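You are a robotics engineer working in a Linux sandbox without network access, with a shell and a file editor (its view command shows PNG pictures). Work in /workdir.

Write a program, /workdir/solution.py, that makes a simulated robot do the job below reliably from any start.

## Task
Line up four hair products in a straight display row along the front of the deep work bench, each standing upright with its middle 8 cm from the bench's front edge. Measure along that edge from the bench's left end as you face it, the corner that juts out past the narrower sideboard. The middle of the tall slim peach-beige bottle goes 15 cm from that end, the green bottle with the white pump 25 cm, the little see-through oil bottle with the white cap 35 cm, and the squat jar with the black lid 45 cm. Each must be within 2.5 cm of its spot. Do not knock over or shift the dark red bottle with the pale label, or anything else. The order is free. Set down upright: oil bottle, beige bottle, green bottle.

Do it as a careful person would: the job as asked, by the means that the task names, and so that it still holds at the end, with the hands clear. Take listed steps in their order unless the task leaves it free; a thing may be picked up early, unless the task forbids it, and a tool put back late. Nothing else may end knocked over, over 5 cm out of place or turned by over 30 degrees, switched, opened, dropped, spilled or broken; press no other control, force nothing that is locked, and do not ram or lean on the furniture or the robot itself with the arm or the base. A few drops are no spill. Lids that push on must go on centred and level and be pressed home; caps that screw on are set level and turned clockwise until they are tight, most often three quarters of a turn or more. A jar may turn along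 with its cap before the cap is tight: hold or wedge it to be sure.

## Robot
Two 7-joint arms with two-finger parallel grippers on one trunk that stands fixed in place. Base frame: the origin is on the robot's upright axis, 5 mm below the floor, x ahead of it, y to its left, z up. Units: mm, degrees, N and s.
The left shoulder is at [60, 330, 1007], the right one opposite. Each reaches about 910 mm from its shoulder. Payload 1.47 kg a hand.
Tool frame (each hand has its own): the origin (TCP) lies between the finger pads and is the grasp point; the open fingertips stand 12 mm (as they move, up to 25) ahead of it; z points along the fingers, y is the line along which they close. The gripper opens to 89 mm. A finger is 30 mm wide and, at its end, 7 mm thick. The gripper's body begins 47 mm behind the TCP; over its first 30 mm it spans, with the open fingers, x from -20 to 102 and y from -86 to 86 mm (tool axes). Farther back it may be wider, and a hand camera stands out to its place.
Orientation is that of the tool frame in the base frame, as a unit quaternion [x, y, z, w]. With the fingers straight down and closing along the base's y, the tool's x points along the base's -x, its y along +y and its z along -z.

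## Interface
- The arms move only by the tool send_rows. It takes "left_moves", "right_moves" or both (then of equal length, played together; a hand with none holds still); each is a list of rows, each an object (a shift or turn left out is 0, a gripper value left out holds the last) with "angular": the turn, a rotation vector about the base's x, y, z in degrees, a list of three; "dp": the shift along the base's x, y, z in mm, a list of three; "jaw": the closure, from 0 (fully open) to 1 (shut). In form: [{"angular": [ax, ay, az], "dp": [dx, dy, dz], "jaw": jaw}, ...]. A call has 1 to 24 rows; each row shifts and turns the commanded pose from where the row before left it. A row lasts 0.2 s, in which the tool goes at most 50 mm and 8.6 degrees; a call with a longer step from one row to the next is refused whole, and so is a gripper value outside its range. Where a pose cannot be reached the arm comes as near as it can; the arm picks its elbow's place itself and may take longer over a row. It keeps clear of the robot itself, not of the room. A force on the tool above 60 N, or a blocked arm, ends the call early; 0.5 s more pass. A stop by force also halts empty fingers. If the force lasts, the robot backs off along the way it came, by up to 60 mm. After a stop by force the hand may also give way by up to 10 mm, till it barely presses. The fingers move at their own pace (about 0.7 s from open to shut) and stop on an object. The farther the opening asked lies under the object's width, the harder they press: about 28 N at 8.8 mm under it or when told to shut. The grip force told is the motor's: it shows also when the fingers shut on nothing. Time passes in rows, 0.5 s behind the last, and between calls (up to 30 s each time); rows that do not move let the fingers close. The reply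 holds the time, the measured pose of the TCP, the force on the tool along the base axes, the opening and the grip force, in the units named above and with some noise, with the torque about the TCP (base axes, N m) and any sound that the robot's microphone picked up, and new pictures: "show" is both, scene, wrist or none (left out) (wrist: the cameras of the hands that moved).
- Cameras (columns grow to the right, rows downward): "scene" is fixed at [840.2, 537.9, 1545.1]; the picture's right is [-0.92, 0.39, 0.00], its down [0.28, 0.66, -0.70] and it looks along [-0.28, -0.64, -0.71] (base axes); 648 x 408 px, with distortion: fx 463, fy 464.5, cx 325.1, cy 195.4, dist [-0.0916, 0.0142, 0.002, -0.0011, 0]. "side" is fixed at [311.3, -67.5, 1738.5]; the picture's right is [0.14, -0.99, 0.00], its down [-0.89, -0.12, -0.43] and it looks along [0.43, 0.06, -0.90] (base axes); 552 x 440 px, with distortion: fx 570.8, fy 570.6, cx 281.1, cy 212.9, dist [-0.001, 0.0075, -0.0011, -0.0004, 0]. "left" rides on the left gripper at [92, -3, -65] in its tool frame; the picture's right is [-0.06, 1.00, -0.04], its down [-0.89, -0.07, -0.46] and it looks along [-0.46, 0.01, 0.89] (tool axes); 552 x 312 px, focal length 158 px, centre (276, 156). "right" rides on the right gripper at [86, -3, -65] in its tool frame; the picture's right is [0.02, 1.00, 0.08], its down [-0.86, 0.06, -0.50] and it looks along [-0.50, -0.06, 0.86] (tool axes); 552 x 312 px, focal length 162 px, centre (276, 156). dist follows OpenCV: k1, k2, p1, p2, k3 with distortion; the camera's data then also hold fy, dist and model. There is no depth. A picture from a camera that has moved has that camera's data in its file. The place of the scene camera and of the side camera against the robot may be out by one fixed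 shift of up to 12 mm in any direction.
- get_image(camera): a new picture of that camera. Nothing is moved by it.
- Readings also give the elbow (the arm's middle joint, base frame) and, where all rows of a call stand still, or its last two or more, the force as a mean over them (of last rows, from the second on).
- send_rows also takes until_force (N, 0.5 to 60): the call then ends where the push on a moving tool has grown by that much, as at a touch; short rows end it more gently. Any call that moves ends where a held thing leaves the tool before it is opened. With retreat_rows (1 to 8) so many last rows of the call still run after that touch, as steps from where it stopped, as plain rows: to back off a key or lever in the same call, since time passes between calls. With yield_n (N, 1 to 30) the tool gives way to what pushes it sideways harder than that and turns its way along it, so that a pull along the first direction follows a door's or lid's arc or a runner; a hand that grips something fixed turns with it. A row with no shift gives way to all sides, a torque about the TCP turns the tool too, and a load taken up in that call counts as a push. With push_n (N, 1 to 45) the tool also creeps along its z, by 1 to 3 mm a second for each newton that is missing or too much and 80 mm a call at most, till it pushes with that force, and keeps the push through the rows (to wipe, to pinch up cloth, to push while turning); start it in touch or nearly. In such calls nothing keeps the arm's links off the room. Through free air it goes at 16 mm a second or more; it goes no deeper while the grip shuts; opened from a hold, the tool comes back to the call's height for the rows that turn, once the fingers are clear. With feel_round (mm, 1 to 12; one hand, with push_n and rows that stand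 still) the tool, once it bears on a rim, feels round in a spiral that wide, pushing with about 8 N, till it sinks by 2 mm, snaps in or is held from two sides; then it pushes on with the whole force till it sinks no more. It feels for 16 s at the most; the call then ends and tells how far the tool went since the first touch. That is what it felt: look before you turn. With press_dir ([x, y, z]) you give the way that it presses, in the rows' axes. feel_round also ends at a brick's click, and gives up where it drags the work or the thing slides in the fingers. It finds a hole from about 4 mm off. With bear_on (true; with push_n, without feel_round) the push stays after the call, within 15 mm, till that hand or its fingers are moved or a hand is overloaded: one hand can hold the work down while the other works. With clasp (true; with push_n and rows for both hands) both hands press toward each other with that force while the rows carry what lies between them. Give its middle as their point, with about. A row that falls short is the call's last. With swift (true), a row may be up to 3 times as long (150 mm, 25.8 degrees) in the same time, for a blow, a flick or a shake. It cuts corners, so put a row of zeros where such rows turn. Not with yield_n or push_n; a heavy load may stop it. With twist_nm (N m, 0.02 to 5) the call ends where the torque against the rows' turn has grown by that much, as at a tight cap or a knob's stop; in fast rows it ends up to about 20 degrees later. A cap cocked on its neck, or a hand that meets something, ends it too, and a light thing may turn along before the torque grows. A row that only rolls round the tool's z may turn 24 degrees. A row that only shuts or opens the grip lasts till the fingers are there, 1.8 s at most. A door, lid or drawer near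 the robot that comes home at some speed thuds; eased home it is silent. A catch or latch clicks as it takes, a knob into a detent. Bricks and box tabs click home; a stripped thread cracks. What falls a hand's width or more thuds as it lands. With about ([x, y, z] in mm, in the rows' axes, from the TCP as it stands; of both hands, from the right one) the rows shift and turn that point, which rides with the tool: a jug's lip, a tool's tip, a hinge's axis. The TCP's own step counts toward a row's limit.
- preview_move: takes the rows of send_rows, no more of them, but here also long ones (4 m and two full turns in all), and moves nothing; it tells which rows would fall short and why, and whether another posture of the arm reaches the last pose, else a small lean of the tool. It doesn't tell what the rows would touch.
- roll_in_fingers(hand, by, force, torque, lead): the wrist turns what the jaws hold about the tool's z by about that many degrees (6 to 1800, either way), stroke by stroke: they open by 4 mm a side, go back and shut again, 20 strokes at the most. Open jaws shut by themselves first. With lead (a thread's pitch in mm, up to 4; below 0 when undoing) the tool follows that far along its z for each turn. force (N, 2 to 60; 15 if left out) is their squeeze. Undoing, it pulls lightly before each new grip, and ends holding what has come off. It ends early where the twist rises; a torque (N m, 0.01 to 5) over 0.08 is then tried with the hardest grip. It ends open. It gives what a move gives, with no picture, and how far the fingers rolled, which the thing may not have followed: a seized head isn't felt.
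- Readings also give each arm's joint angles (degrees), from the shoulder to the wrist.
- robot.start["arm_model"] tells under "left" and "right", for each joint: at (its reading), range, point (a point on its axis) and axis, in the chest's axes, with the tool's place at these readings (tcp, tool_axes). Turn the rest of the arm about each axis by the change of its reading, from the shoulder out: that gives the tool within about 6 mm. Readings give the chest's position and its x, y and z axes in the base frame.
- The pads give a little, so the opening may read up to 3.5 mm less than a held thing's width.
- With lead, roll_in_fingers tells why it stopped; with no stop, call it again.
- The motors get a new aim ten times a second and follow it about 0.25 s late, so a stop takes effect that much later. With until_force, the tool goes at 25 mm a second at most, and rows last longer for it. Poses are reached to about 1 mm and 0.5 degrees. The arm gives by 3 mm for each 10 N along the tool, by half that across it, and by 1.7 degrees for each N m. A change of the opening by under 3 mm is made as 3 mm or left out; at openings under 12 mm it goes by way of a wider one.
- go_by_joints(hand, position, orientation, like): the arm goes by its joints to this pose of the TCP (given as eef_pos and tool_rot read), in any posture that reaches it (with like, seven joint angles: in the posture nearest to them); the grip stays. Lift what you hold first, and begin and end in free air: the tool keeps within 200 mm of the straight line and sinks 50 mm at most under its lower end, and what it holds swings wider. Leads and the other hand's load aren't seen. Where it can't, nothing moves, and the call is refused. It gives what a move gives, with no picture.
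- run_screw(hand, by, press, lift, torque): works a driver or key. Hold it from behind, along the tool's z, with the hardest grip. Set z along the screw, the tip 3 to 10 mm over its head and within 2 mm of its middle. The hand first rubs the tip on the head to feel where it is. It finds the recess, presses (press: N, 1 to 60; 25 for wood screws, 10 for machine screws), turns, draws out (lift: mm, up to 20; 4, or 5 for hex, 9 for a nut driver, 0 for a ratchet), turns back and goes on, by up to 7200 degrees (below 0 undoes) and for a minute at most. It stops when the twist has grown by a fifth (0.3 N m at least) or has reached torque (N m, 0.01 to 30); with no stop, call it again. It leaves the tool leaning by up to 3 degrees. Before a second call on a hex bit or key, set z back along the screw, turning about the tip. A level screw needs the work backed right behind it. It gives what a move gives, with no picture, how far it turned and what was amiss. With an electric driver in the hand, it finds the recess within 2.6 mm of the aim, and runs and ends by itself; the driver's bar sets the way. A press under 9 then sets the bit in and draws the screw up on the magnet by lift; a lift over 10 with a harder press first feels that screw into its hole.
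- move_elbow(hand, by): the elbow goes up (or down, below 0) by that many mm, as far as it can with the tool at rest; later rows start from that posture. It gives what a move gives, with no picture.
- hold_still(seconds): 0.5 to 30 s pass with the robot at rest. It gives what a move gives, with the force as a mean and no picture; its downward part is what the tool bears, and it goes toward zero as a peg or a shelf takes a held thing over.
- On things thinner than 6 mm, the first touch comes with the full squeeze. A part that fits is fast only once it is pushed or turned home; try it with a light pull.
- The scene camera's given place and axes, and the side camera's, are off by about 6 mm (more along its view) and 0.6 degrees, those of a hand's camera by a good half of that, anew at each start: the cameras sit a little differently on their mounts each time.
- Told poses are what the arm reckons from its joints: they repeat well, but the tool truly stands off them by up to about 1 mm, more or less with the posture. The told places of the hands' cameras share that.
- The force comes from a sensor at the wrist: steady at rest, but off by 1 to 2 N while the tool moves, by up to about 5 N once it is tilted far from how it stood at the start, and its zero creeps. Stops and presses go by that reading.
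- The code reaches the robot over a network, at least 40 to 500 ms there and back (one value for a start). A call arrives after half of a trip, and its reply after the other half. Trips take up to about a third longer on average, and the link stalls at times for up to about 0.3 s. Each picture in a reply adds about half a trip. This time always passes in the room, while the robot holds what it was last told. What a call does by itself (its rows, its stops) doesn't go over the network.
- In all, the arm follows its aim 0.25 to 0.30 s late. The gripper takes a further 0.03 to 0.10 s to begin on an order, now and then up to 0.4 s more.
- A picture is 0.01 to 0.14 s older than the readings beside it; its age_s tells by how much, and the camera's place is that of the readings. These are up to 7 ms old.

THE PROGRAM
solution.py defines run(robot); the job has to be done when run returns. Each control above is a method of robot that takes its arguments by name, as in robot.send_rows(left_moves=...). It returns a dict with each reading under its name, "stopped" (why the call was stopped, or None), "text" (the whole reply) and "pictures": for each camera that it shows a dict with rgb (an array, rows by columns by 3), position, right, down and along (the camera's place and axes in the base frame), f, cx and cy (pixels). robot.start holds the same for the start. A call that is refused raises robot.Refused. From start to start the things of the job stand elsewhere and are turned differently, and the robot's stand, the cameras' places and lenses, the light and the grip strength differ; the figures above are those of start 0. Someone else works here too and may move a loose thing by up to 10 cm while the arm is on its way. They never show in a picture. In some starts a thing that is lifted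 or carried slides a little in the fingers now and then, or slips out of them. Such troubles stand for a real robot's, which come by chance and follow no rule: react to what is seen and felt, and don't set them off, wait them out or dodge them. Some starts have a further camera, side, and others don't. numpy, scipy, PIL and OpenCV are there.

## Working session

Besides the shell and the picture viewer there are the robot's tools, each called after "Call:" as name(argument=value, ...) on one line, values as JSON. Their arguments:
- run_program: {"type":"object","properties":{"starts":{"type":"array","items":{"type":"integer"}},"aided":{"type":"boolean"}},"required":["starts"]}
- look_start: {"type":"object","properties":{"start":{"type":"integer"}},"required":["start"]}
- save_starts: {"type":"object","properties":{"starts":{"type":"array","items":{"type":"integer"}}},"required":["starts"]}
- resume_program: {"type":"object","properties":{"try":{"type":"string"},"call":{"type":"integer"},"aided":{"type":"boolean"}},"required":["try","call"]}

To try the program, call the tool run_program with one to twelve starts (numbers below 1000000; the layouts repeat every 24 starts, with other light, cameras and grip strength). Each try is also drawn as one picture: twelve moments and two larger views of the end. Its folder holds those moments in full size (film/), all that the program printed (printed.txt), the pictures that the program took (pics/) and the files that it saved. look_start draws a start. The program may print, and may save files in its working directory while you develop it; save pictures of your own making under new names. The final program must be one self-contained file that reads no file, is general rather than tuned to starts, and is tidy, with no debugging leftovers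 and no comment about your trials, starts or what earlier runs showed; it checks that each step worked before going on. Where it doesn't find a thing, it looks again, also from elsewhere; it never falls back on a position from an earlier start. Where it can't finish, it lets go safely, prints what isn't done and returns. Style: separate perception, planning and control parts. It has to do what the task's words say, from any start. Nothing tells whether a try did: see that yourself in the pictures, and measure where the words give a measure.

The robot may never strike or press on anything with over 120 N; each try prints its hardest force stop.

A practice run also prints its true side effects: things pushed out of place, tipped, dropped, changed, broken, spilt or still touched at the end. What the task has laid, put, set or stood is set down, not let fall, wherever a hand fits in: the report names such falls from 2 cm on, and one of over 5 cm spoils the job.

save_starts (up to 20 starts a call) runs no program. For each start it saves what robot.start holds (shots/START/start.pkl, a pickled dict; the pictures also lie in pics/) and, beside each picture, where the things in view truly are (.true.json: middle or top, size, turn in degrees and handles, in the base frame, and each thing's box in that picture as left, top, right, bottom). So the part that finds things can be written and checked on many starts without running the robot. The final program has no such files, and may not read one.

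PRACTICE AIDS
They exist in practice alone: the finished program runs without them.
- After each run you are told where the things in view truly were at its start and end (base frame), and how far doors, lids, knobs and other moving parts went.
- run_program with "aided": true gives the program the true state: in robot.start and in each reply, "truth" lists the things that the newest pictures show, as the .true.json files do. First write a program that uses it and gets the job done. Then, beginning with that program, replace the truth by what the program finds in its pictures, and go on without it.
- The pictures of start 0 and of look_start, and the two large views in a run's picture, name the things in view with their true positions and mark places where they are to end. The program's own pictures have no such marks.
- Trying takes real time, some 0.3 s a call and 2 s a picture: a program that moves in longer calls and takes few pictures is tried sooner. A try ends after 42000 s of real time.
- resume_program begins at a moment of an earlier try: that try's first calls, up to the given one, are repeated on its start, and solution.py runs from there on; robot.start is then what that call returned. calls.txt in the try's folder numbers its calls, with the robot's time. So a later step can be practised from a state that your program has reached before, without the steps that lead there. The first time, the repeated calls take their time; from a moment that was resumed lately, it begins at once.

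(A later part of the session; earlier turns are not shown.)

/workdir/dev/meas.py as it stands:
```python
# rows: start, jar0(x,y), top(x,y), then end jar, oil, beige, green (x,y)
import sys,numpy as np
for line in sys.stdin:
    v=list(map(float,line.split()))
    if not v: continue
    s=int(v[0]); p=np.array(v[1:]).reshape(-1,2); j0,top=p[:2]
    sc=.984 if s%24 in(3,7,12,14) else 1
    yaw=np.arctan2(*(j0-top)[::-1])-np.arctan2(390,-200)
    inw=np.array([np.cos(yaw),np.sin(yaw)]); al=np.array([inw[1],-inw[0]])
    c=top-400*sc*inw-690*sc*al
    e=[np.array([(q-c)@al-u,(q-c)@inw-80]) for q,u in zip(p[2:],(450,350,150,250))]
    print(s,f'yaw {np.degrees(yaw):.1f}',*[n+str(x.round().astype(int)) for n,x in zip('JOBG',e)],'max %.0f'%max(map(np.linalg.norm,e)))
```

Call:
run_program(starts=[651840,777482,45195,780223,462850,506340,613910,291522,940847,74480,284147,382846])

```text
start 651840: the program ran to its end; ended at 399 s after 215 calls; force stops 0; side effects: none; picture: runs/020_start651840/film.png
truly, at the start (base frame, mm): pomade jar middle [808.0, -1.0, 850.0], turned -3.0 degrees; work bench top top [984.0, -402.0, 820.0], turned -3.0 degrees; hair oil bottle middle [821.0, -263.0, 868.0], turned 2.0 degrees; leave-in milk bottle middle [760.0, -113.0, 910.0], turned 173.0 degrees; argan serum bottle middle [733.0, 254.0, 909.0], turned -176.0 degrees; colour rinse bottle middle [706.0, -268.0, 894.0], turned 83.0 degrees; colour rinse bottle cap middle [706.0, -268.0, 961.0], turned 83.0 degrees; argan serum pump middle [733.0, 260.0, 1018.0], slid to -0.0 (shut 0.0, open 13.0); leave-in milk bottle cap middle [760.0, -113.0, 986.0], turned 173.0 degrees
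truly, at the end (base frame, mm): pomade jar middle [679.0, -147.0, 850.0], turned -9.0 degrees; work bench top top [984.0, -402.0, 820.0], turned -3.0 degrees; hair oil bottle middle [686.0, -46.0, 868.0], turned 2.0 degrees; leave-in milk bottle middle [694.0, 155.0, 910.0], turned -122.0 degrees; argan serum bottle middle [692.0, 55.0, 909.0], turned 167.0 degrees; colour rinse bottle middle [706.0, -268.0, 894.0], turned 83.0 degrees; colour rinse bottle cap middle [706.0, -268.0, 961.0], turned 83.0 degrees; leave-in milk bottle cap middle [694.0, 155.0, 986.0], turned -122.0 degrees
truly, parts that move: argan serum pump slides from 0 (shut) to 13 (open) mm: -0 at the start, -0 to -0 on the way, -0 at the end; tenth roller clip jaw turns from 0 (shut) to 30 (open) degrees: -0 at the start, -0 to -0 on the way, -0 at the end; wig turns from 0 (shut) to 360 (open) degrees: -0 at the start, -0 to -0 on the way, -0 at the end
The green bottle has slid in the fingers; taking it anew.
The green bottle has slid in the fingers; taking it anew.
The beige bottle has slid in the fingers; taking it anew.
The beige bottle has slid in the fingers; taking it anew.
Done: the beige bottle stands 2 mm from its spot.
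Done: the green bottle stands 2 mm from its spot.
Done: the oil bottle stands 1 mm from its spot.
Done: the jar stands 1 mm from its spot.

start 777482: the program ran to its end; ended at 535 s after 230 calls; force stops 0; side effects: none; picture: runs/020_start777482/film.png
truly, at the start (base frame, mm): pomade jar middle [764.0, -63.0, 854.0], turned -6.0 degrees; work bench top top [923.0, -472.0, 824.0], turned -6.0 degrees; hair oil bottle middle [646.0, -467.0, 872.0], turned 126.0 degrees; leave-in milk bottle middle [660.0, 28.0, 914.0], turned -4.0 degrees; argan serum bottle middle [803.0, 199.0, 913.0], turned -172.0 degrees; colour rinse bottle middle [656.0, -278.0, 898.0], turned -8.0 degrees; colour rinse bottle cap middle [656.0, -278.0, 964.0], turned -8.0 degrees; leave-in milk bottle cap middle [660.0, 28.0, 989.0], turned -4.0 degrees; hair oil bottle cap middle [646.0, -467.0, 914.0], turned 126.0 degrees; pomade jar lid middle [764.0, -63.0, 880.0], turned -6.0 degrees
truly, at the end (base frame, mm): pomade jar middle [632.0, -205.0, 854.0], turned -42.0 degrees; work bench top top [923.0, -472.0, 824.0], turned -6.0 degrees; hair oil bottle middle [641.0, -104.0, 872.0], turned 150.0 degrees; leave-in milk bottle middle [661.0, 95.0, 914.0], turned 26.0 degrees; argan serum bottle middle [653.0, -4.0, 913.0], turned 170.0 degrees; colour rinse bottle middle [656.0, -278.0, 898.0], turned -8.0 degrees; colour rinse bottle cap middle [656.0, -278.0, 964.0], turned -8.0 degrees; leave-in milk bottle cap middle [661.0, 95.0, 989.0], turned 26.0 degrees
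truly, parts that move: argan serum pump slides from 0 (shut) to 13 (open) mm: -0 at the start, -0 to -0 on the way, -0 at the end; wig turns from 0 (shut) to 360 (open) degrees: -0 at the start, -0 to -0 on the way, -0 at the end; bench first drawer slides from 0 (shut) to 370 (open) mm: 0 at the start, 0 to 0 on the way, 0 at the end; thirteenth roller clip jaw turns from 0 (shut) to 30 (open) degrees: -0 at the start, -0 to -0 on the way, -0 at the end; tenth roller clip jaw turns from 0 (shut) to 30 (open) degrees: -0 at the start, -0 to -0 on the way, -0 at the end; eleventh roller clip jaw turns from 0 (shut) to 30 (open) degrees: -0 at the start, -0 to -0 on the way, -0 at the end; fourth sectioning clip jaw turns from 0 (shut) to 27 (open) degrees: -0 at the start, -0 to -0 on the way, -0 at the end
Done: the beige bottle stands 1 mm from its spot.
Done: the green bottle stands 1 mm from its spot.
Done: the oil bottle stands 3 mm from its spot.
Done: the jar stands 3 mm from its spot.

start 45195: the program ran to its end; ended at 289 s after 164 calls; force stops 0; side effects: none; picture: runs/020_start45195/film.png
truly, at the start (base frame, mm): pomade jar middle [798.0, 25.0, 833.0], turned -3.0 degrees; work bench top top [977.0, -368.0, 803.0], turned -3.0 degrees; hair oil bottle middle [758.0, -302.0, 851.0], turned -1.0 degrees; leave-in milk bottle middle [681.0, 88.0, 892.0], turned -135.0 degrees; argan serum bottle middle [822.0, 118.0, 891.0], turned 169.0 degrees; colour rinse bottle middle [663.0, -287.0, 876.0], turned -127.0 degrees; leave-in milk bottle cap middle [681.0, 88.0, 966.0], turned -135.0 degrees; colour rinse bottle cap middle [663.0, -287.0, 942.0], turned -127.0 degrees; argan serum pump middle [824.0, 124.0, 998.0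], slid to -0.0 (shut 0.0, open 13.0)
truly, at the end (base frame, mm): pomade jar middle [675.0, -125.0, 833.0], turned -8.0 degrees; work bench top top [977.0, -368.0, 803.0], turned -3.0 degrees; hair oil bottle middle [678.0, -25.0, 851.0], turned 12.0 degrees; leave-in milk bottle middle [688.0, 175.0, 892.0], turned -129.0 degrees; argan serum bottle middle [689.0, 78.0, 891.0], turned 167.0 degrees; colour rinse bottle middle [663.0, -287.0, 876.0], turned -127.0 degrees; colour rinse bottle cap middle [663.0, -287.0, 942.0], turned -127.0 degrees; leave-in milk bottle cap middle [688.0, 175.0, 966.0], turned -129.0 degrees
truly, parts that move: argan serum pump slides from 0 (shut) to 13 (open) mm: -0 at the start, -0 to -0 on the way, -0 at the end; wig turns from 0 (shut) to 360 (open) degrees: 0 at the start, 0 to 0 on the way, 0 at the end; bench first drawer slides from 0 (shut) to 364 (open) mm: 0 at the start, 0 to 0 on the way, 0 at the end
The green bottle has slid in the fingers; taking it anew.
Done: the beige bottle stands 2 mm from its spot.
Done: the green bottle stands 6 mm from its spot.
Done: the oil bottle stands 1 mm from its spot.
Done: the jar stands 1 mm from its spot.

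start 780223: the program ran to its end; ended at 332 s after 181 calls; force stops 0; side effects: none; picture: runs/020_start780223/film.png
truly, at the start (base frame, mm): pomade jar middle [759.0, 30.0, 827.0], turned -2.0 degrees; work bench top top [944.0, -359.0, 797.0], turned -2.0 degrees; hair oil bottle middle [654.0, -345.0, 844.0], turned -139.0 degrees; leave-in milk bottle middle [673.0, 68.0, 886.0], turned 96.0 degrees; argan serum bottle middle [796.0, 269.0, 885.0], turned 5.0 degrees; colour rinse bottle middle [614.0, -279.0, 870.0], turned 5.0 degrees; leave-in milk bottle cap middle [673.0, 68.0, 960.0], turned 96.0 degrees; colour rinse bottle cap middle [614.0, -279.0, 935.0], turned 5.0 degrees; argan serum pump middle [797.0, 263.0, 992.0], slid to -0.0 (shut 0.0, open 13.0); hair oil bottle cap middle [654.0, -345.0, 886.0], turned -139.0 degrees
truly, at the end (base frame, mm): pomade jar middle [640.0, -124.0, 827.0], turned -14.0 degrees; work bench top top [944.0, -359.0, 797.0], turned -2.0 degrees; hair oil bottle middle [643.0, -23.0, 844.0], turned -79.0 degrees; leave-in milk bottle middle [653.0, 177.0, 886.0], turned 119.0 degrees; argan serum bottle middle [650.0, 78.0, 885.0], turned -1.0 degrees; colour rinse bottle middle [614.0, -279.0, 870.0], turned 5.0 degrees; colour rinse bottle cap middle [614.0, -279.0, 935.0], turned 5.0 degrees; leave-in milk bottle cap middle [653.0, 177.0, 960.0], turned 119.0 degrees
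truly, parts that move: argan serum pump slides from 0 (shut) to 13 (open) mm: -0 at the start, -0 to -0 on the way, -0 at the end; tenth roller clip jaw turns from 0 (shut) to 30 (open) degrees: -0 at the start, -0 to -0 on the way, -0 at the end; thirteenth roller clip jaw turns from 0 (shut) to 30 (open) degrees: -0 at the start, -0 to -0 on the way, -0 at the end; seventh roller clip jaw turns from 0 (shut) to 30 (open) degrees: -0 at the start, -0 to -0 on the way, -0 at the end; fifth roller clip jaw turns from 0 (shut) to 30 (open) degrees: -0 at the start, -0 to -0 on the way, -0 at the end; wig turns from 0 (shut) to 360 (open) degrees: 0 at the start, 0 to 0 on the way, 0 at the end
Done: the beige bottle stands 4 mm from its spot.
Done: the green bottle stands 4 mm from its spot.
Done: the oil bottle stands 1 mm from its spot.
Done: the jar stands 0 mm from its spot.

start 462850: the program ran to its end; ended at 342 s after 182 calls; force stops 0; side effects: none; picture: runs/020_start462850/film.png
truly, at the start (base frame, mm): pomade jar middle [768.0, -75.0, 843.0], turned -7.0 degrees; work bench top top [919.0, -486.0, 813.0], turned -7.0 degrees; hair oil bottle middle [633.0, -413.0, 861.0], turned 54.0 degrees; leave-in milk bottle middle [680.0, -18.0, 903.0], turned -14.0 degrees; argan serum bottle middle [861.0, 158.0, 902.0], turned -90.0 degrees; colour rinse bottle middle [557.0, -423.0, 887.0], turned 4.0 degrees; colour rinse bottle cap middle [557.0, -423.0, 953.0], turned 4.0 degrees; leave-in milk bottle cap middle [680.0, -18.0, 978.0], turned -14.0 degrees; hair oil bottle cap middle [633.0, -413.0, 903.0], turned 54.0 degrees; pomade jar lid middle [768.0, -75.0, 869.0], turned -7.0 degrees
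truly, at the end (base frame, mm): pomade jar middle [632.0, -211.0, 843.0], turned -13.0 degrees; work bench top top [919.0, -486.0, 813.0], turned -7.0 degrees; hair oil bottle middle [643.0, -112.0, 861.0], turned 84.0 degrees; leave-in milk bottle middle [667.0, 87.0, 903.0], turned 16.0 degrees; argan serum bottle middle [656.0, -13.0, 902.0], turned -102.0 degrees; colour rinse bottle middle [557.0, -423.0, 887.0], turned 4.0 degrees; colour rinse bottle cap middle [557.0, -423.0, 953.0], turned 4.0 degrees
truly, parts that move: argan serum pump slides from 0 (shut) to 13 (open) mm: -0 at the start, -0 to -0 on the way, -0 at the end; wig turns from 0 (shut) to 360 (open) degrees: -0 at the start, -0 to -0 on the way, -0 at the end; bench first drawer slides from 0 (shut) to 370 (open) mm: 0 at the start, 0 to 0 on the way, 0 at the end
Done: the beige bottle stands 1 mm from its spot.
Done: the green bottle stands 1 mm from its spot.
Done: the oil bottle stands 2 mm from its spot.
Done: the jar stands 2 mm from its spot.

start 506340: the program ran to its end; ended at 323 s after 184 calls; force stops 0; side effects: none; picture: runs/020_start506340/film.png
truly, at the start (base frame, mm): pomade jar middle [621.0, -433.0, 834.0], turned -40.0 degrees; work bench top top [526.0, -854.0, 805.0], turned -40.0 degrees; hair oil bottle middle [469.0, -636.0, 852.0], turned -18.0 degrees; leave-in milk bottle middle [534.0, -497.0, 893.0], turned -132.0 degrees; argan serum bottle middle [714.0, -249.0, 892.0], turned 72.0 degrees; colour rinse bottle middle [367.0, -518.0, 878.0], turned -76.0 degrees; colour rinse bottle cap middle [367.0, -518.0, 943.0], turned -76.0 degrees; leave-in milk bottle cap middle [534.0, -497.0, 968.0], turned -132.0 degrees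; hair oil bottle cap middle [469.0, -636.0, 894.0], turned -18.0 degrees; pomade jar lid middle [621.0, -433.0, 860.0], turned -40.0 degrees; left nape hair section middle [488.0, -796.0, 1072.0], its own corners [[469.0, -815.0, 1181.0], [513.0, -790.0, 1181.0], [510.0, -782.0, 962.0], [467.0, -810.0, 961.0]], 8% lying open; patterned tin middle [250.0, -682.0, 877.0], turned -117.0 degrees; left back hair section middle [545.0, -786.0, 1072.0], its own corners [[519.0, -789.0, 1181.0], [569.0, -797.0, 1181.0], [570.0, -790.0, 961.0], [520.0, -782.0, 962.0]], 8% lying open; left crown hair section middle [542.0, -789.0, 1103.0], its own corners [[516.0, -821.0, 1222.0], [558.0, -827.0, 1222.0], [564.0, -786.0, 971.0], [521.0, -780.0, 971.0]], 20% lying open; centre crown hair section middle [467.0, -817.0, 1103.0], its own corners [[481.0, -857.0, 1222.0], [509.0, -824.0, 1222.0], [477.0, -797.0, 972.0], [450.0, -830.0, 972.0]], 19% lying open; rat-tail comb middle [439.0, -717.0, 807.0], turned 3.0 degrees
truly, at the end (base frame, mm): pomade jar middle [434.0, -477.0, 834.0], turned -118.0 degrees; work bench top top [526.0, -854.0, 805.0], turned -40.0 degrees; hair oil bottle middle [494.0, -403.0, 852.0], turned 12.0 degrees; leave-in milk bottle middle [624.0, -249.0, 893.0], turned -126.0 degrees; argan serum bottle middle [563.0, -326.0, 892.0], turned 59.0 degrees; colour rinse bottle middle [367.0, -518.0, 878.0], turned -76.0 degrees; argan serum pump middle [569.0, -329.0, 1000.0], slid to -0.0 (shut 0.0, open 13.0); colour rinse bottle cap middle [367.0, -518.0, 943.0], turned -76.0 degrees; leave-in milk bottle cap middle [624.0, -249.0, 968.0], turned -126.0 degrees; hair oil bottle cap middle [494.0, -403.0, 894.0], turned 12.0 degrees; pomade jar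 lid middle [434.0, -477.0, 860.0], turned -118.0 degrees
truly, parts that move: wig turns from 0 (shut) to 360 (open) degrees: -0 at the start, -0 to -0 on the way, -0 at the end; argan serum pump slides from 0 (shut) to 13 (open) mm: -0 at the start, -0 to -0 on the way, -0 at the end
The beige bottle has slid in the fingers; taking it anew.
Done: the beige bottle stands 2 mm from its spot.
Done: the green bottle stands 3 mm from its spot.
Done: the oil bottle stands 2 mm from its spot.
Done: the jar stands 3 mm from its spot.

start 613910: the program ran to its end; ended at 365 s after 202 calls; force stops 0; side effects: none; picture: runs/020_start613910/film.png
truly, at the start (base frame, mm): pomade jar middle [844.0, 22.0, 831.0], turned 1.0 degrees; work bench top top [1046.0, -360.0, 801.0], turned 1.0 degrees; hair oil bottle middle [793.0, -300.0, 849.0], turned -180.0 degrees; leave-in milk bottle middle [822.0, -61.0, 890.0], turned -88.0 degrees; argan serum bottle middle [881.0, 180.0, 889.0], turned 84.0 degrees; colour rinse bottle middle [714.0, -248.0, 874.0], turned 38.0 degrees; colour rinse bottle cap middle [714.0, -248.0, 940.0], turned 38.0 degrees
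truly, at the end (base frame, mm): pomade jar middle [729.0, -137.0, 831.0], turned -12.0 degrees; work bench top top [1046.0, -360.0, 801.0], turned 1.0 degrees; hair oil bottle middle [729.0, -37.0, 849.0], turned -150.0 degrees; leave-in milk bottle middle [728.0, 163.0, 890.0], turned -64.0 degrees; argan serum bottle middle [730.0, 61.0, 889.0], turned 30.0 degrees; colour rinse bottle middle [714.0, -248.0, 874.0], turned 38.0 degrees
truly, parts that move: argan serum pump slides from 0 (shut) to 13 (open) mm: -0 at the start, -0 to -0 on the way, -0 at the end; wig turns from 0 (shut) to 360 (open) degrees: -0 at the start, -0 to -0 on the way, -0 at the end; thirteenth roller clip jaw turns from 0 (shut) to 30 (open) degrees: -0 at the start, -0 to -0 on the way, -0 at the end
The jar has slid in the fingers; taking it anew.
The jar has slid in the fingers; taking it anew.
Done: the beige bottle stands 1 mm from its spot.
Done: the green bottle stands 3 mm from its spot.
Done: the oil bottle stands 1 mm from its spot.
Done: the jar stands 2 mm from its spot.

start 291522: the program ran to its end; ended at 347 s after 186 calls; force stops 0; side effects: none; picture: runs/020_start291522/film.png
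truly, at the start (base frame, mm): pomade jar middle [795.0, 70.0, 842.0], turned 0.0 degrees; work bench top top [995.0, -320.0, 812.0], turned 0.0 degrees; hair oil bottle middle [781.0, -226.0, 860.0], turned -63.0 degrees; leave-in milk bottle middle [778.0, -74.0, 902.0], turned 150.0 degrees; argan serum bottle middle [788.0, 321.0, 901.0], turned -115.0 degrees; colour rinse bottle middle [682.0, -228.0, 886.0], turned -109.0 degrees; colour rinse bottle cap middle [682.0, -228.0, 953.0], turned -109.0 degrees; leave-in milk bottle cap middle [778.0, -74.0, 978.0], turned 150.0 degrees; hair oil bottle cap middle [781.0, -226.0, 903.0], turned -63.0 degrees; argan serum pump middle [782.0, 324.0, 1010.0], slid to -0.0 (shut 0.0, open 13.0)
truly, at the end (base frame, mm): pomade jar middle [676.0, -77.0, 842.0], turned -12.0 degrees; work bench top top [995.0, -320.0, 812.0], turned 0.0 degrees; hair oil bottle middle [676.0, 21.0, 860.0], turned -69.0 degrees; leave-in milk bottle middle [677.0, 223.0, 902.0], turned 169.0 degrees; argan serum bottle middle [679.0, 123.0, 901.0], turned -128.0 degrees; colour rinse bottle middle [682.0, -228.0, 886.0], turned -109.0 degrees; leave-in milk bottle cap middle [677.0, 223.0, 978.0], turned 169.0 degrees; argan serum pump middle [674.0, 127.0, 1010.0], slid to -0.0 (shut 0.0, open 13.0); colour rinse bottle cap middle [682.0, -228.0, 953.0], turned -109.0 degrees
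truly, parts that move: argan serum pump slides from 0 (shut) to 13 (open) mm: -0 at the start, -0 to -0 on the way, -0 at the end; wig turns from 0 (shut) to 360 (open) degrees: -0 at the start, -0 to -0 on the way, -0 at the end; fourth sectioning clip jaw turns from 0 (shut) to 27 (open) degrees: -0 at the start, -0 to -0 on the way, -0 at the end
Done: the beige bottle stands 2 mm from its spot.
Done: the green bottle stands 3 mm from its spot.
Done: the oil bottle stands 1 mm from its spot.
Done: the jar stands 3 mm from its spot.

start 940847: the program ran to its end; ended at 379 s after 187 calls; force stops 0; side effects: none; picture: runs/020_start940847/film.png
truly, at the start (base frame, mm): pomade jar middle [634.0, -429.0, 839.0], turned -38.0 degrees; work bench top top [551.0, -860.0, 809.0], turned -38.0 degrees; hair oil bottle middle [394.0, -726.0, 857.0], turned 129.0 degrees; leave-in milk bottle middle [560.0, -318.0, 899.0], turned -154.0 degrees; argan serum bottle middle [758.0, -235.0, 898.0], turned 3.0 degrees; colour rinse bottle middle [414.0, -581.0, 883.0], turned 88.0 degrees; colour rinse bottle cap middle [414.0, -581.0, 949.0], turned 88.0 degrees; leave-in milk bottle cap middle [560.0, -318.0, 974.0], turned -154.0 degrees; pomade jar lid middle [634.0, -429.0, 865.0], turned -38.0 degrees; hair oil bottle cap middle [394.0, -726.0, 899.0], turned 129.0 degrees; left nape hair section middle [511.0, -803.0, 1081.0], its own corners [[492.0, -822.0, 1192.0], [536.0, -795.0, 1192.0], [533.0, -787.0, 968.0], [490.0, -817.0, 968.0]], 8% lying open; left crown hair section middle [566.0, -793.0, 1112.0], its own corners [[540.0, -827.0, 1233.0], [584.0, -832.0, 1233.0], [589.0, -790.0, 978.0], [546.0, -786.0, 978.0]], 20%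 lying open; left back hair section middle [569.0, -790.0, 1081.0], its own corners [[542.0, -794.0, 1192.0], [594.0, -801.0, 1192.0], [596.0, -793.0, 968.0], [544.0, -787.0, 968.0]], 7% lying open; centre crown hair section middle [491.0, -825.0, 1112.0], its own corners [[506.0, -865.0, 1233.0], [533.0, -830.0, 1233.0], [500.0, -804.0, 979.0], [473.0, -838.0, 978.0]], 19% lying open; right nape hair section middle [474.0, -850.0, 1081.0], its own corners [[472.0, -877.0, 1192.0], [489.0, -827.0, 1192.0], [483.0, -826.0, 968.0], [464.0, -874.0, 968.0]], 7% lying open; left side hair section middle [621.0, -818.0, 1081.0], its own corners [[599.0, -804.0, 1192.0], [634.0, -842.0, 1192.0], [637.0, -838.0, 968.0], [605.0, -798.0, 968.0]], 7% lying open
truly, at the end (base frame, mm): pomade jar middle [447.0, -474.0, 839.0], turned -62.0 degrees; work bench top top [551.0, -860.0, 809.0], turned -38.0 degrees; hair oil bottle middle [508.0, -399.0, 857.0], turned 147.0 degrees; leave-in milk bottle middle [633.0, -243.0, 899.0], turned -149.0 degrees; argan serum bottle middle [573.0, -319.0, 898.0], turned -20.0 degrees; colour rinse bottle middle [414.0, -581.0, 883.0], turned 88.0 degrees; argan serum pump middle [571.0, -325.0, 1007.0], slid to -0.0 (shut 0.0, open 13.0); leave-in milk bottle cap middle [633.0, -243.0, 974.0], turned -149.0 degrees; hair oil bottle cap middle [508.0, -399.0, 899.0], turned 147.0 degrees; colour rinse bottle cap middle [414.0, -581.0, 949.0], turned 88.0 degrees; pomade jar lid middle [447.0, -474.0, 865.0], turned -62.0 degrees
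truly, parts that move: argan serum pump slides from 0 (shut) to 13 (open) mm: -0 at the start, -0 to -0 on the way, -0 at the end; wig turns from 0 (shut) to 360 (open) degrees: -0 at the start, -0 to -0 on the way, -0 at the end; fourth sectioning clip jaw turns from 0 (shut) to 27 (open) degrees: -0 at the start, -0 to -0 on the way, -0 at the end; bench first drawer slides from 0 (shut) to 370 (open) mm: 0 at the start, 0 to 0 on the way, 0 at the end
Done: the beige bottle stands 3 mm from its spot.
Done: the green bottle stands 2 mm from its spot.
Done: the oil bottle stands 3 mm from its spot.
Done: the jar stands 2 mm from its spot.

start 74480: the program ran to its end; ended at 294 s after 163 calls; force stops 0; side effects: none; picture: runs/020_start74480/film.png
truly, at the start (base frame, mm): pomade jar middle [786.0, 74.0, 845.0], turned 3.0 degrees; work bench top top [1005.0, -306.0, 815.0], turned 3.0 degrees; hair oil bottle middle [684.0, -284.0, 863.0], turned 127.0 degrees; leave-in milk bottle middle [713.0, 160.0, 905.0], turned 106.0 degrees; argan serum bottle middle [613.0, 129.0, 904.0], turned 174.0 degrees; colour rinse bottle middle [714.0, -203.0, 889.0], turned 4.0 degrees; argan serum pump middle [613.0, 135.0, 1013.0], slid to -0.0 (shut 0.0, open 13.0); colour rinse bottle cap middle [714.0, -203.0, 955.0], turned 4.0 degrees; leave-in milk bottle cap middle [713.0, 160.0, 980.0], turned 106.0 degrees; hair oil bottle cap middle [684.0, -284.0, 905.0], turned 127.0 degrees; pomade jar lid middle [786.0, 74.0, 871.0], turned 3.0 degrees; patterned tin middle [722.0, -458.0, 890.0], turned -83.0 degrees
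truly, at the end (base frame, mm): pomade jar middle [675.0, -85.0, 845.0], turned -15.0 degrees; work bench top top [1005.0, -306.0, 815.0], turned 3.0 degrees; hair oil bottle middle [670.0, 16.0, 863.0], turned 139.0 degrees; leave-in milk bottle middle [661.0, 214.0, 905.0], turned 148.0 degrees; argan serum bottle middle [666.0, 116.0, 904.0], turned 173.0 degrees; colour rinse bottle middle [714.0, -203.0, 889.0], turned 4.0 degrees; leave-in milk bottle cap middle [661.0, 214.0, 980.0], turned 148.0 degrees; argan serum pump middle [667.0, 122.0, 1013.0], slid to -0.0 (shut 0.0, open 13.0)
truly, parts that move: argan serum pump slides from 0 (shut) to 13 (open) mm: -0 at the start, -0 to -0 on the way, -0 at the end; bench first drawer slides from 0 (shut) to 370 (open) mm: 0 at the start, 0 to 0 on the way, 0 at the end; wig turns from 0 (shut) to 360 (open) degrees: -0 at the start, -0 to -0 on the way, -0 at the end
The green bottle has slid in the fingers; taking it anew.
Done: the beige bottle stands 2 mm from its spot.
Done: the green bottle stands 1 mm from its spot.
Done: the oil bottle stands 2 mm from its spot.
Done: the jar stands 3 mm from its spot.

start 284147: the program ran to its end; ended at 266 s after 146 calls; force stops 0; side effects: none; picture: runs/020_start284147/film.png
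truly, at the start (base frame, mm): pomade jar middle [536.0, -579.0, 851.0], turned -47.0 degrees; work bench top top [388.0, -991.0, 821.0], turned -47.0 degrees; hair oil bottle middle [348.0, -703.0, 869.0], turned 170.0 degrees; leave-in milk bottle middle [519.0, -453.0, 911.0], turned -142.0 degrees; argan serum bottle middle [693.0, -480.0, 910.0], turned 75.0 degrees; colour rinse bottle middle [250.0, -725.0, 895.0], turned -173.0 degrees; leave-in milk bottle cap middle [519.0, -453.0, 987.0], turned -142.0 degrees; colour rinse bottle cap middle [250.0, -725.0, 962.0], turned -173.0 degrees; hair oil bottle cap middle [348.0, -703.0, 912.0], turned 170.0 degrees; pomade jar lid middle [536.0, -579.0, 877.0], turned -47.0 degrees; argan serum pump middle [699.0, -482.0, 1019.0], slid to -0.0 (shut 0.0, open 13.0)
truly, at the end (base frame, mm): pomade jar middle [344.0, -596.0, 851.0], turned -41.0 degrees; work bench top top [388.0, -991.0, 821.0], turned -47.0 degrees; hair oil bottle middle [417.0, -528.0, 869.0], turned 175.0 degrees; leave-in milk bottle middle [564.0, -393.0, 911.0], turned -130.0 degrees; argan serum bottle middle [493.0, -460.0, 910.0], turned 70.0 degrees; colour rinse bottle middle [250.0, -725.0, 895.0], turned -173.0 degrees; argan serum pump middle [499.0, -462.0, 1019.0], slid to -0.0 (shut 0.0, open 13.0); leave-in milk bottle cap middle [564.0, -393.0, 987.0], turned -130.0 degrees; hair oil bottle cap middle [417.0, -528.0, 912.0], turned 175.0 degrees
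truly, parts that move: argan serum pump slides from 0 (shut) to 13 (open) mm: -0 at the start, -0 to -0 on the way, -0 at the end; wig turns from 0 (shut) to 360 (open) degrees: -0 at the start, -0 to -0 on the way, -0 at the end; thirteenth roller clip jaw turns from 0 (shut) to 30 (open) degrees: -0 at the start, -0 to -0 on the way, -0 at the end; bench first drawer slides from 0 (shut) to 370 (open) mm: 0 at the start, 0 to 0 on the way, 0 at the end
Done: the beige bottle stands 3 mm from its spot.
Done: the green bottle stands 2 mm from its spot.
Done: the oil bottle stands 1 mm from its spot.
Done: the jar stands 2 mm from its spot.

start 382846: the program ran to its end; ended at 357 s after 180 calls; force stops 0; side effects: none; picture: runs/020_start382846/film.png
truly, at the start (base frame, mm): pomade jar middle [793.0, 66.0, 839.0], turned 3.0 degrees; work bench top top [1011.0, -315.0, 809.0], turned 3.0 degrees; hair oil bottle middle [719.0, -234.0, 857.0], turned -64.0 degrees; leave-in milk bottle middle [808.0, -44.0, 899.0], turned 3.0 degrees; argan serum bottle middle [732.0, 241.0, 898.0], turned -8.0 degrees; colour rinse bottle middle [718.0, -342.0, 883.0], turned -98.0 degrees; hair oil bottle cap middle [719.0, -234.0, 899.0], turned -64.0 degrees; colour rinse bottle cap middle [718.0, -342.0, 949.0], turned -98.0 degrees; leave-in milk bottle cap middle [808.0, -44.0, 974.0], turned 3.0 degrees; argan serum pump middle [731.0, 235.0, 1007.0], slid to -0.0 (shut 0.0, open 13.0); pomade jar lid middle [793.0, 66.0, 865.0], turned 3.0 degrees
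truly, at the end (base frame, mm): pomade jar middle [679.0, -88.0, 839.0], turned -21.0 degrees; work bench top top [1011.0, -315.0, 809.0], turned 3.0 degrees; hair oil bottle middle [676.0, 12.0, 857.0], turned -28.0 degrees; leave-in milk bottle middle [665.0, 210.0, 899.0], turned 15.0 degrees; argan serum bottle middle [670.0, 110.0, 898.0], turned -13.0 degrees; colour rinse bottle middle [718.0, -342.0, 883.0], turned -98.0 degrees; leave-in milk bottle cap middle [665.0, 210.0, 974.0], turned 15.0 degrees; argan serum pump middle [669.0, 104.0, 1007.0], slid to -0.0 (shut 0.0, open 13.0); colour rinse bottle cap middle [718.0, -342.0, 949.0], turned -98.0 degrees
truly, parts that move: argan serum pump slides from 0 (shut) to 13 (open) mm: -0 at the start, -0 to -0 on the way, -0 at the end; wig turns from 0 (shut) to 360 (open) degrees: -0 at the start, -0 to -0 on the way, -0 at the end; bench first drawer slides from 0 (shut) to 370 (open) mm: 0 at the start, 0 to 0 on the way, 0 at the end
Done: the beige bottle stands 2 mm from its spot.
Done: the green bottle stands 1 mm from its spot.
Done: the oil bottle stands 2 mm from its spot.
Done: the jar stands 2 mm from its spot.
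```

```bash
cd /workdir && cp solution.py dev/final_v2.py && python dev/meas.py <<'E'
651840 808 -1 984 -402 679 -147 686 -46 694 155 692 55
777482 764 -63 923 -472 632 -205 641 -104 661 95 653 -4
45195 798 25 977 -368 675 -125 678 -25 688 175 689 78
780223 759 30 944 -359 640 -124 643 -23 653 177 650 78
462850 768 -75 919 -486 632 -211 643 -112 667 87 656 -13
506340 621 -433 526 -854 434 -477 494 -403 624 -249 563 -326
613910 844 22 1046 -360 729 -137 729 -37 728 163 730 61
291522 795 70 995 -320 676 -77 676 21 677 223 679 123
940847 634 -429 551 -860 447 -474 508 -399 633 -243 573 -319
74480 786 74 1005 -306 675 -85 670 16 661 214 666 116
284147 536 -579 388 -991 344 -596 417 -528 564 -393 493 -460
382846 793 66 1011 -315 679 -88 676 12 665 210 670 110
E
python -c "
import numpy as np
r=np.random.default_rng(6)
for L in ([1,4,5,6,9,13,15,16,17,19,20,21],): print([int(r.integers(1000,40000))*24+l for l in L])"
```

```text
651840 yaw -3.5 J[4 0] O[3 1] B[ 1 -3] G[1 1] max 4
777482 yaw -5.9 J[4 3] O[3 2] B[3 1] G[2 3] max 5
45195 yaw -2.7 J[0 1] O[ 0 -1] B[0 0] G[-3  5] max 6
780223 yaw -1.7 J[3 3] O[2 3] B[2 7] G[1 7] max 7
462850 yaw -7.0 J[2 2] O[2 1] B[2 0] G[2 1] max 3
506340 yaw -39.9 J[-1  1] O[3 0] B[2 1] G[0 4] max 4
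613910 yaw 0.7 J[ 2 -1] O[2 1] B[2 2] G[4 3] max 5
291522 yaw 0.0 J[-3  1] O[-1  1] B[-3  2] G[-3  4] max 5
940847 yaw -38.0 J[0 0] O[3 2] B[4 4] G[0 4] max 6
74480 yaw 2.8 J[3 1] O[2 1] B[4 2] G[2 2] max 4
284147 yaw -46.9 J[2 1] O[3 2] B[3 4] G[1 4] max 5
382846 yaw 2.6 J[-2 -1] O[-2  0] B[ 0 -2] G[ 0 -1] max 2
[440545, 527716, 508613, 345294, 909585, 369445, 639639, 374536, 445121, 948259, 198620, 616269]
```

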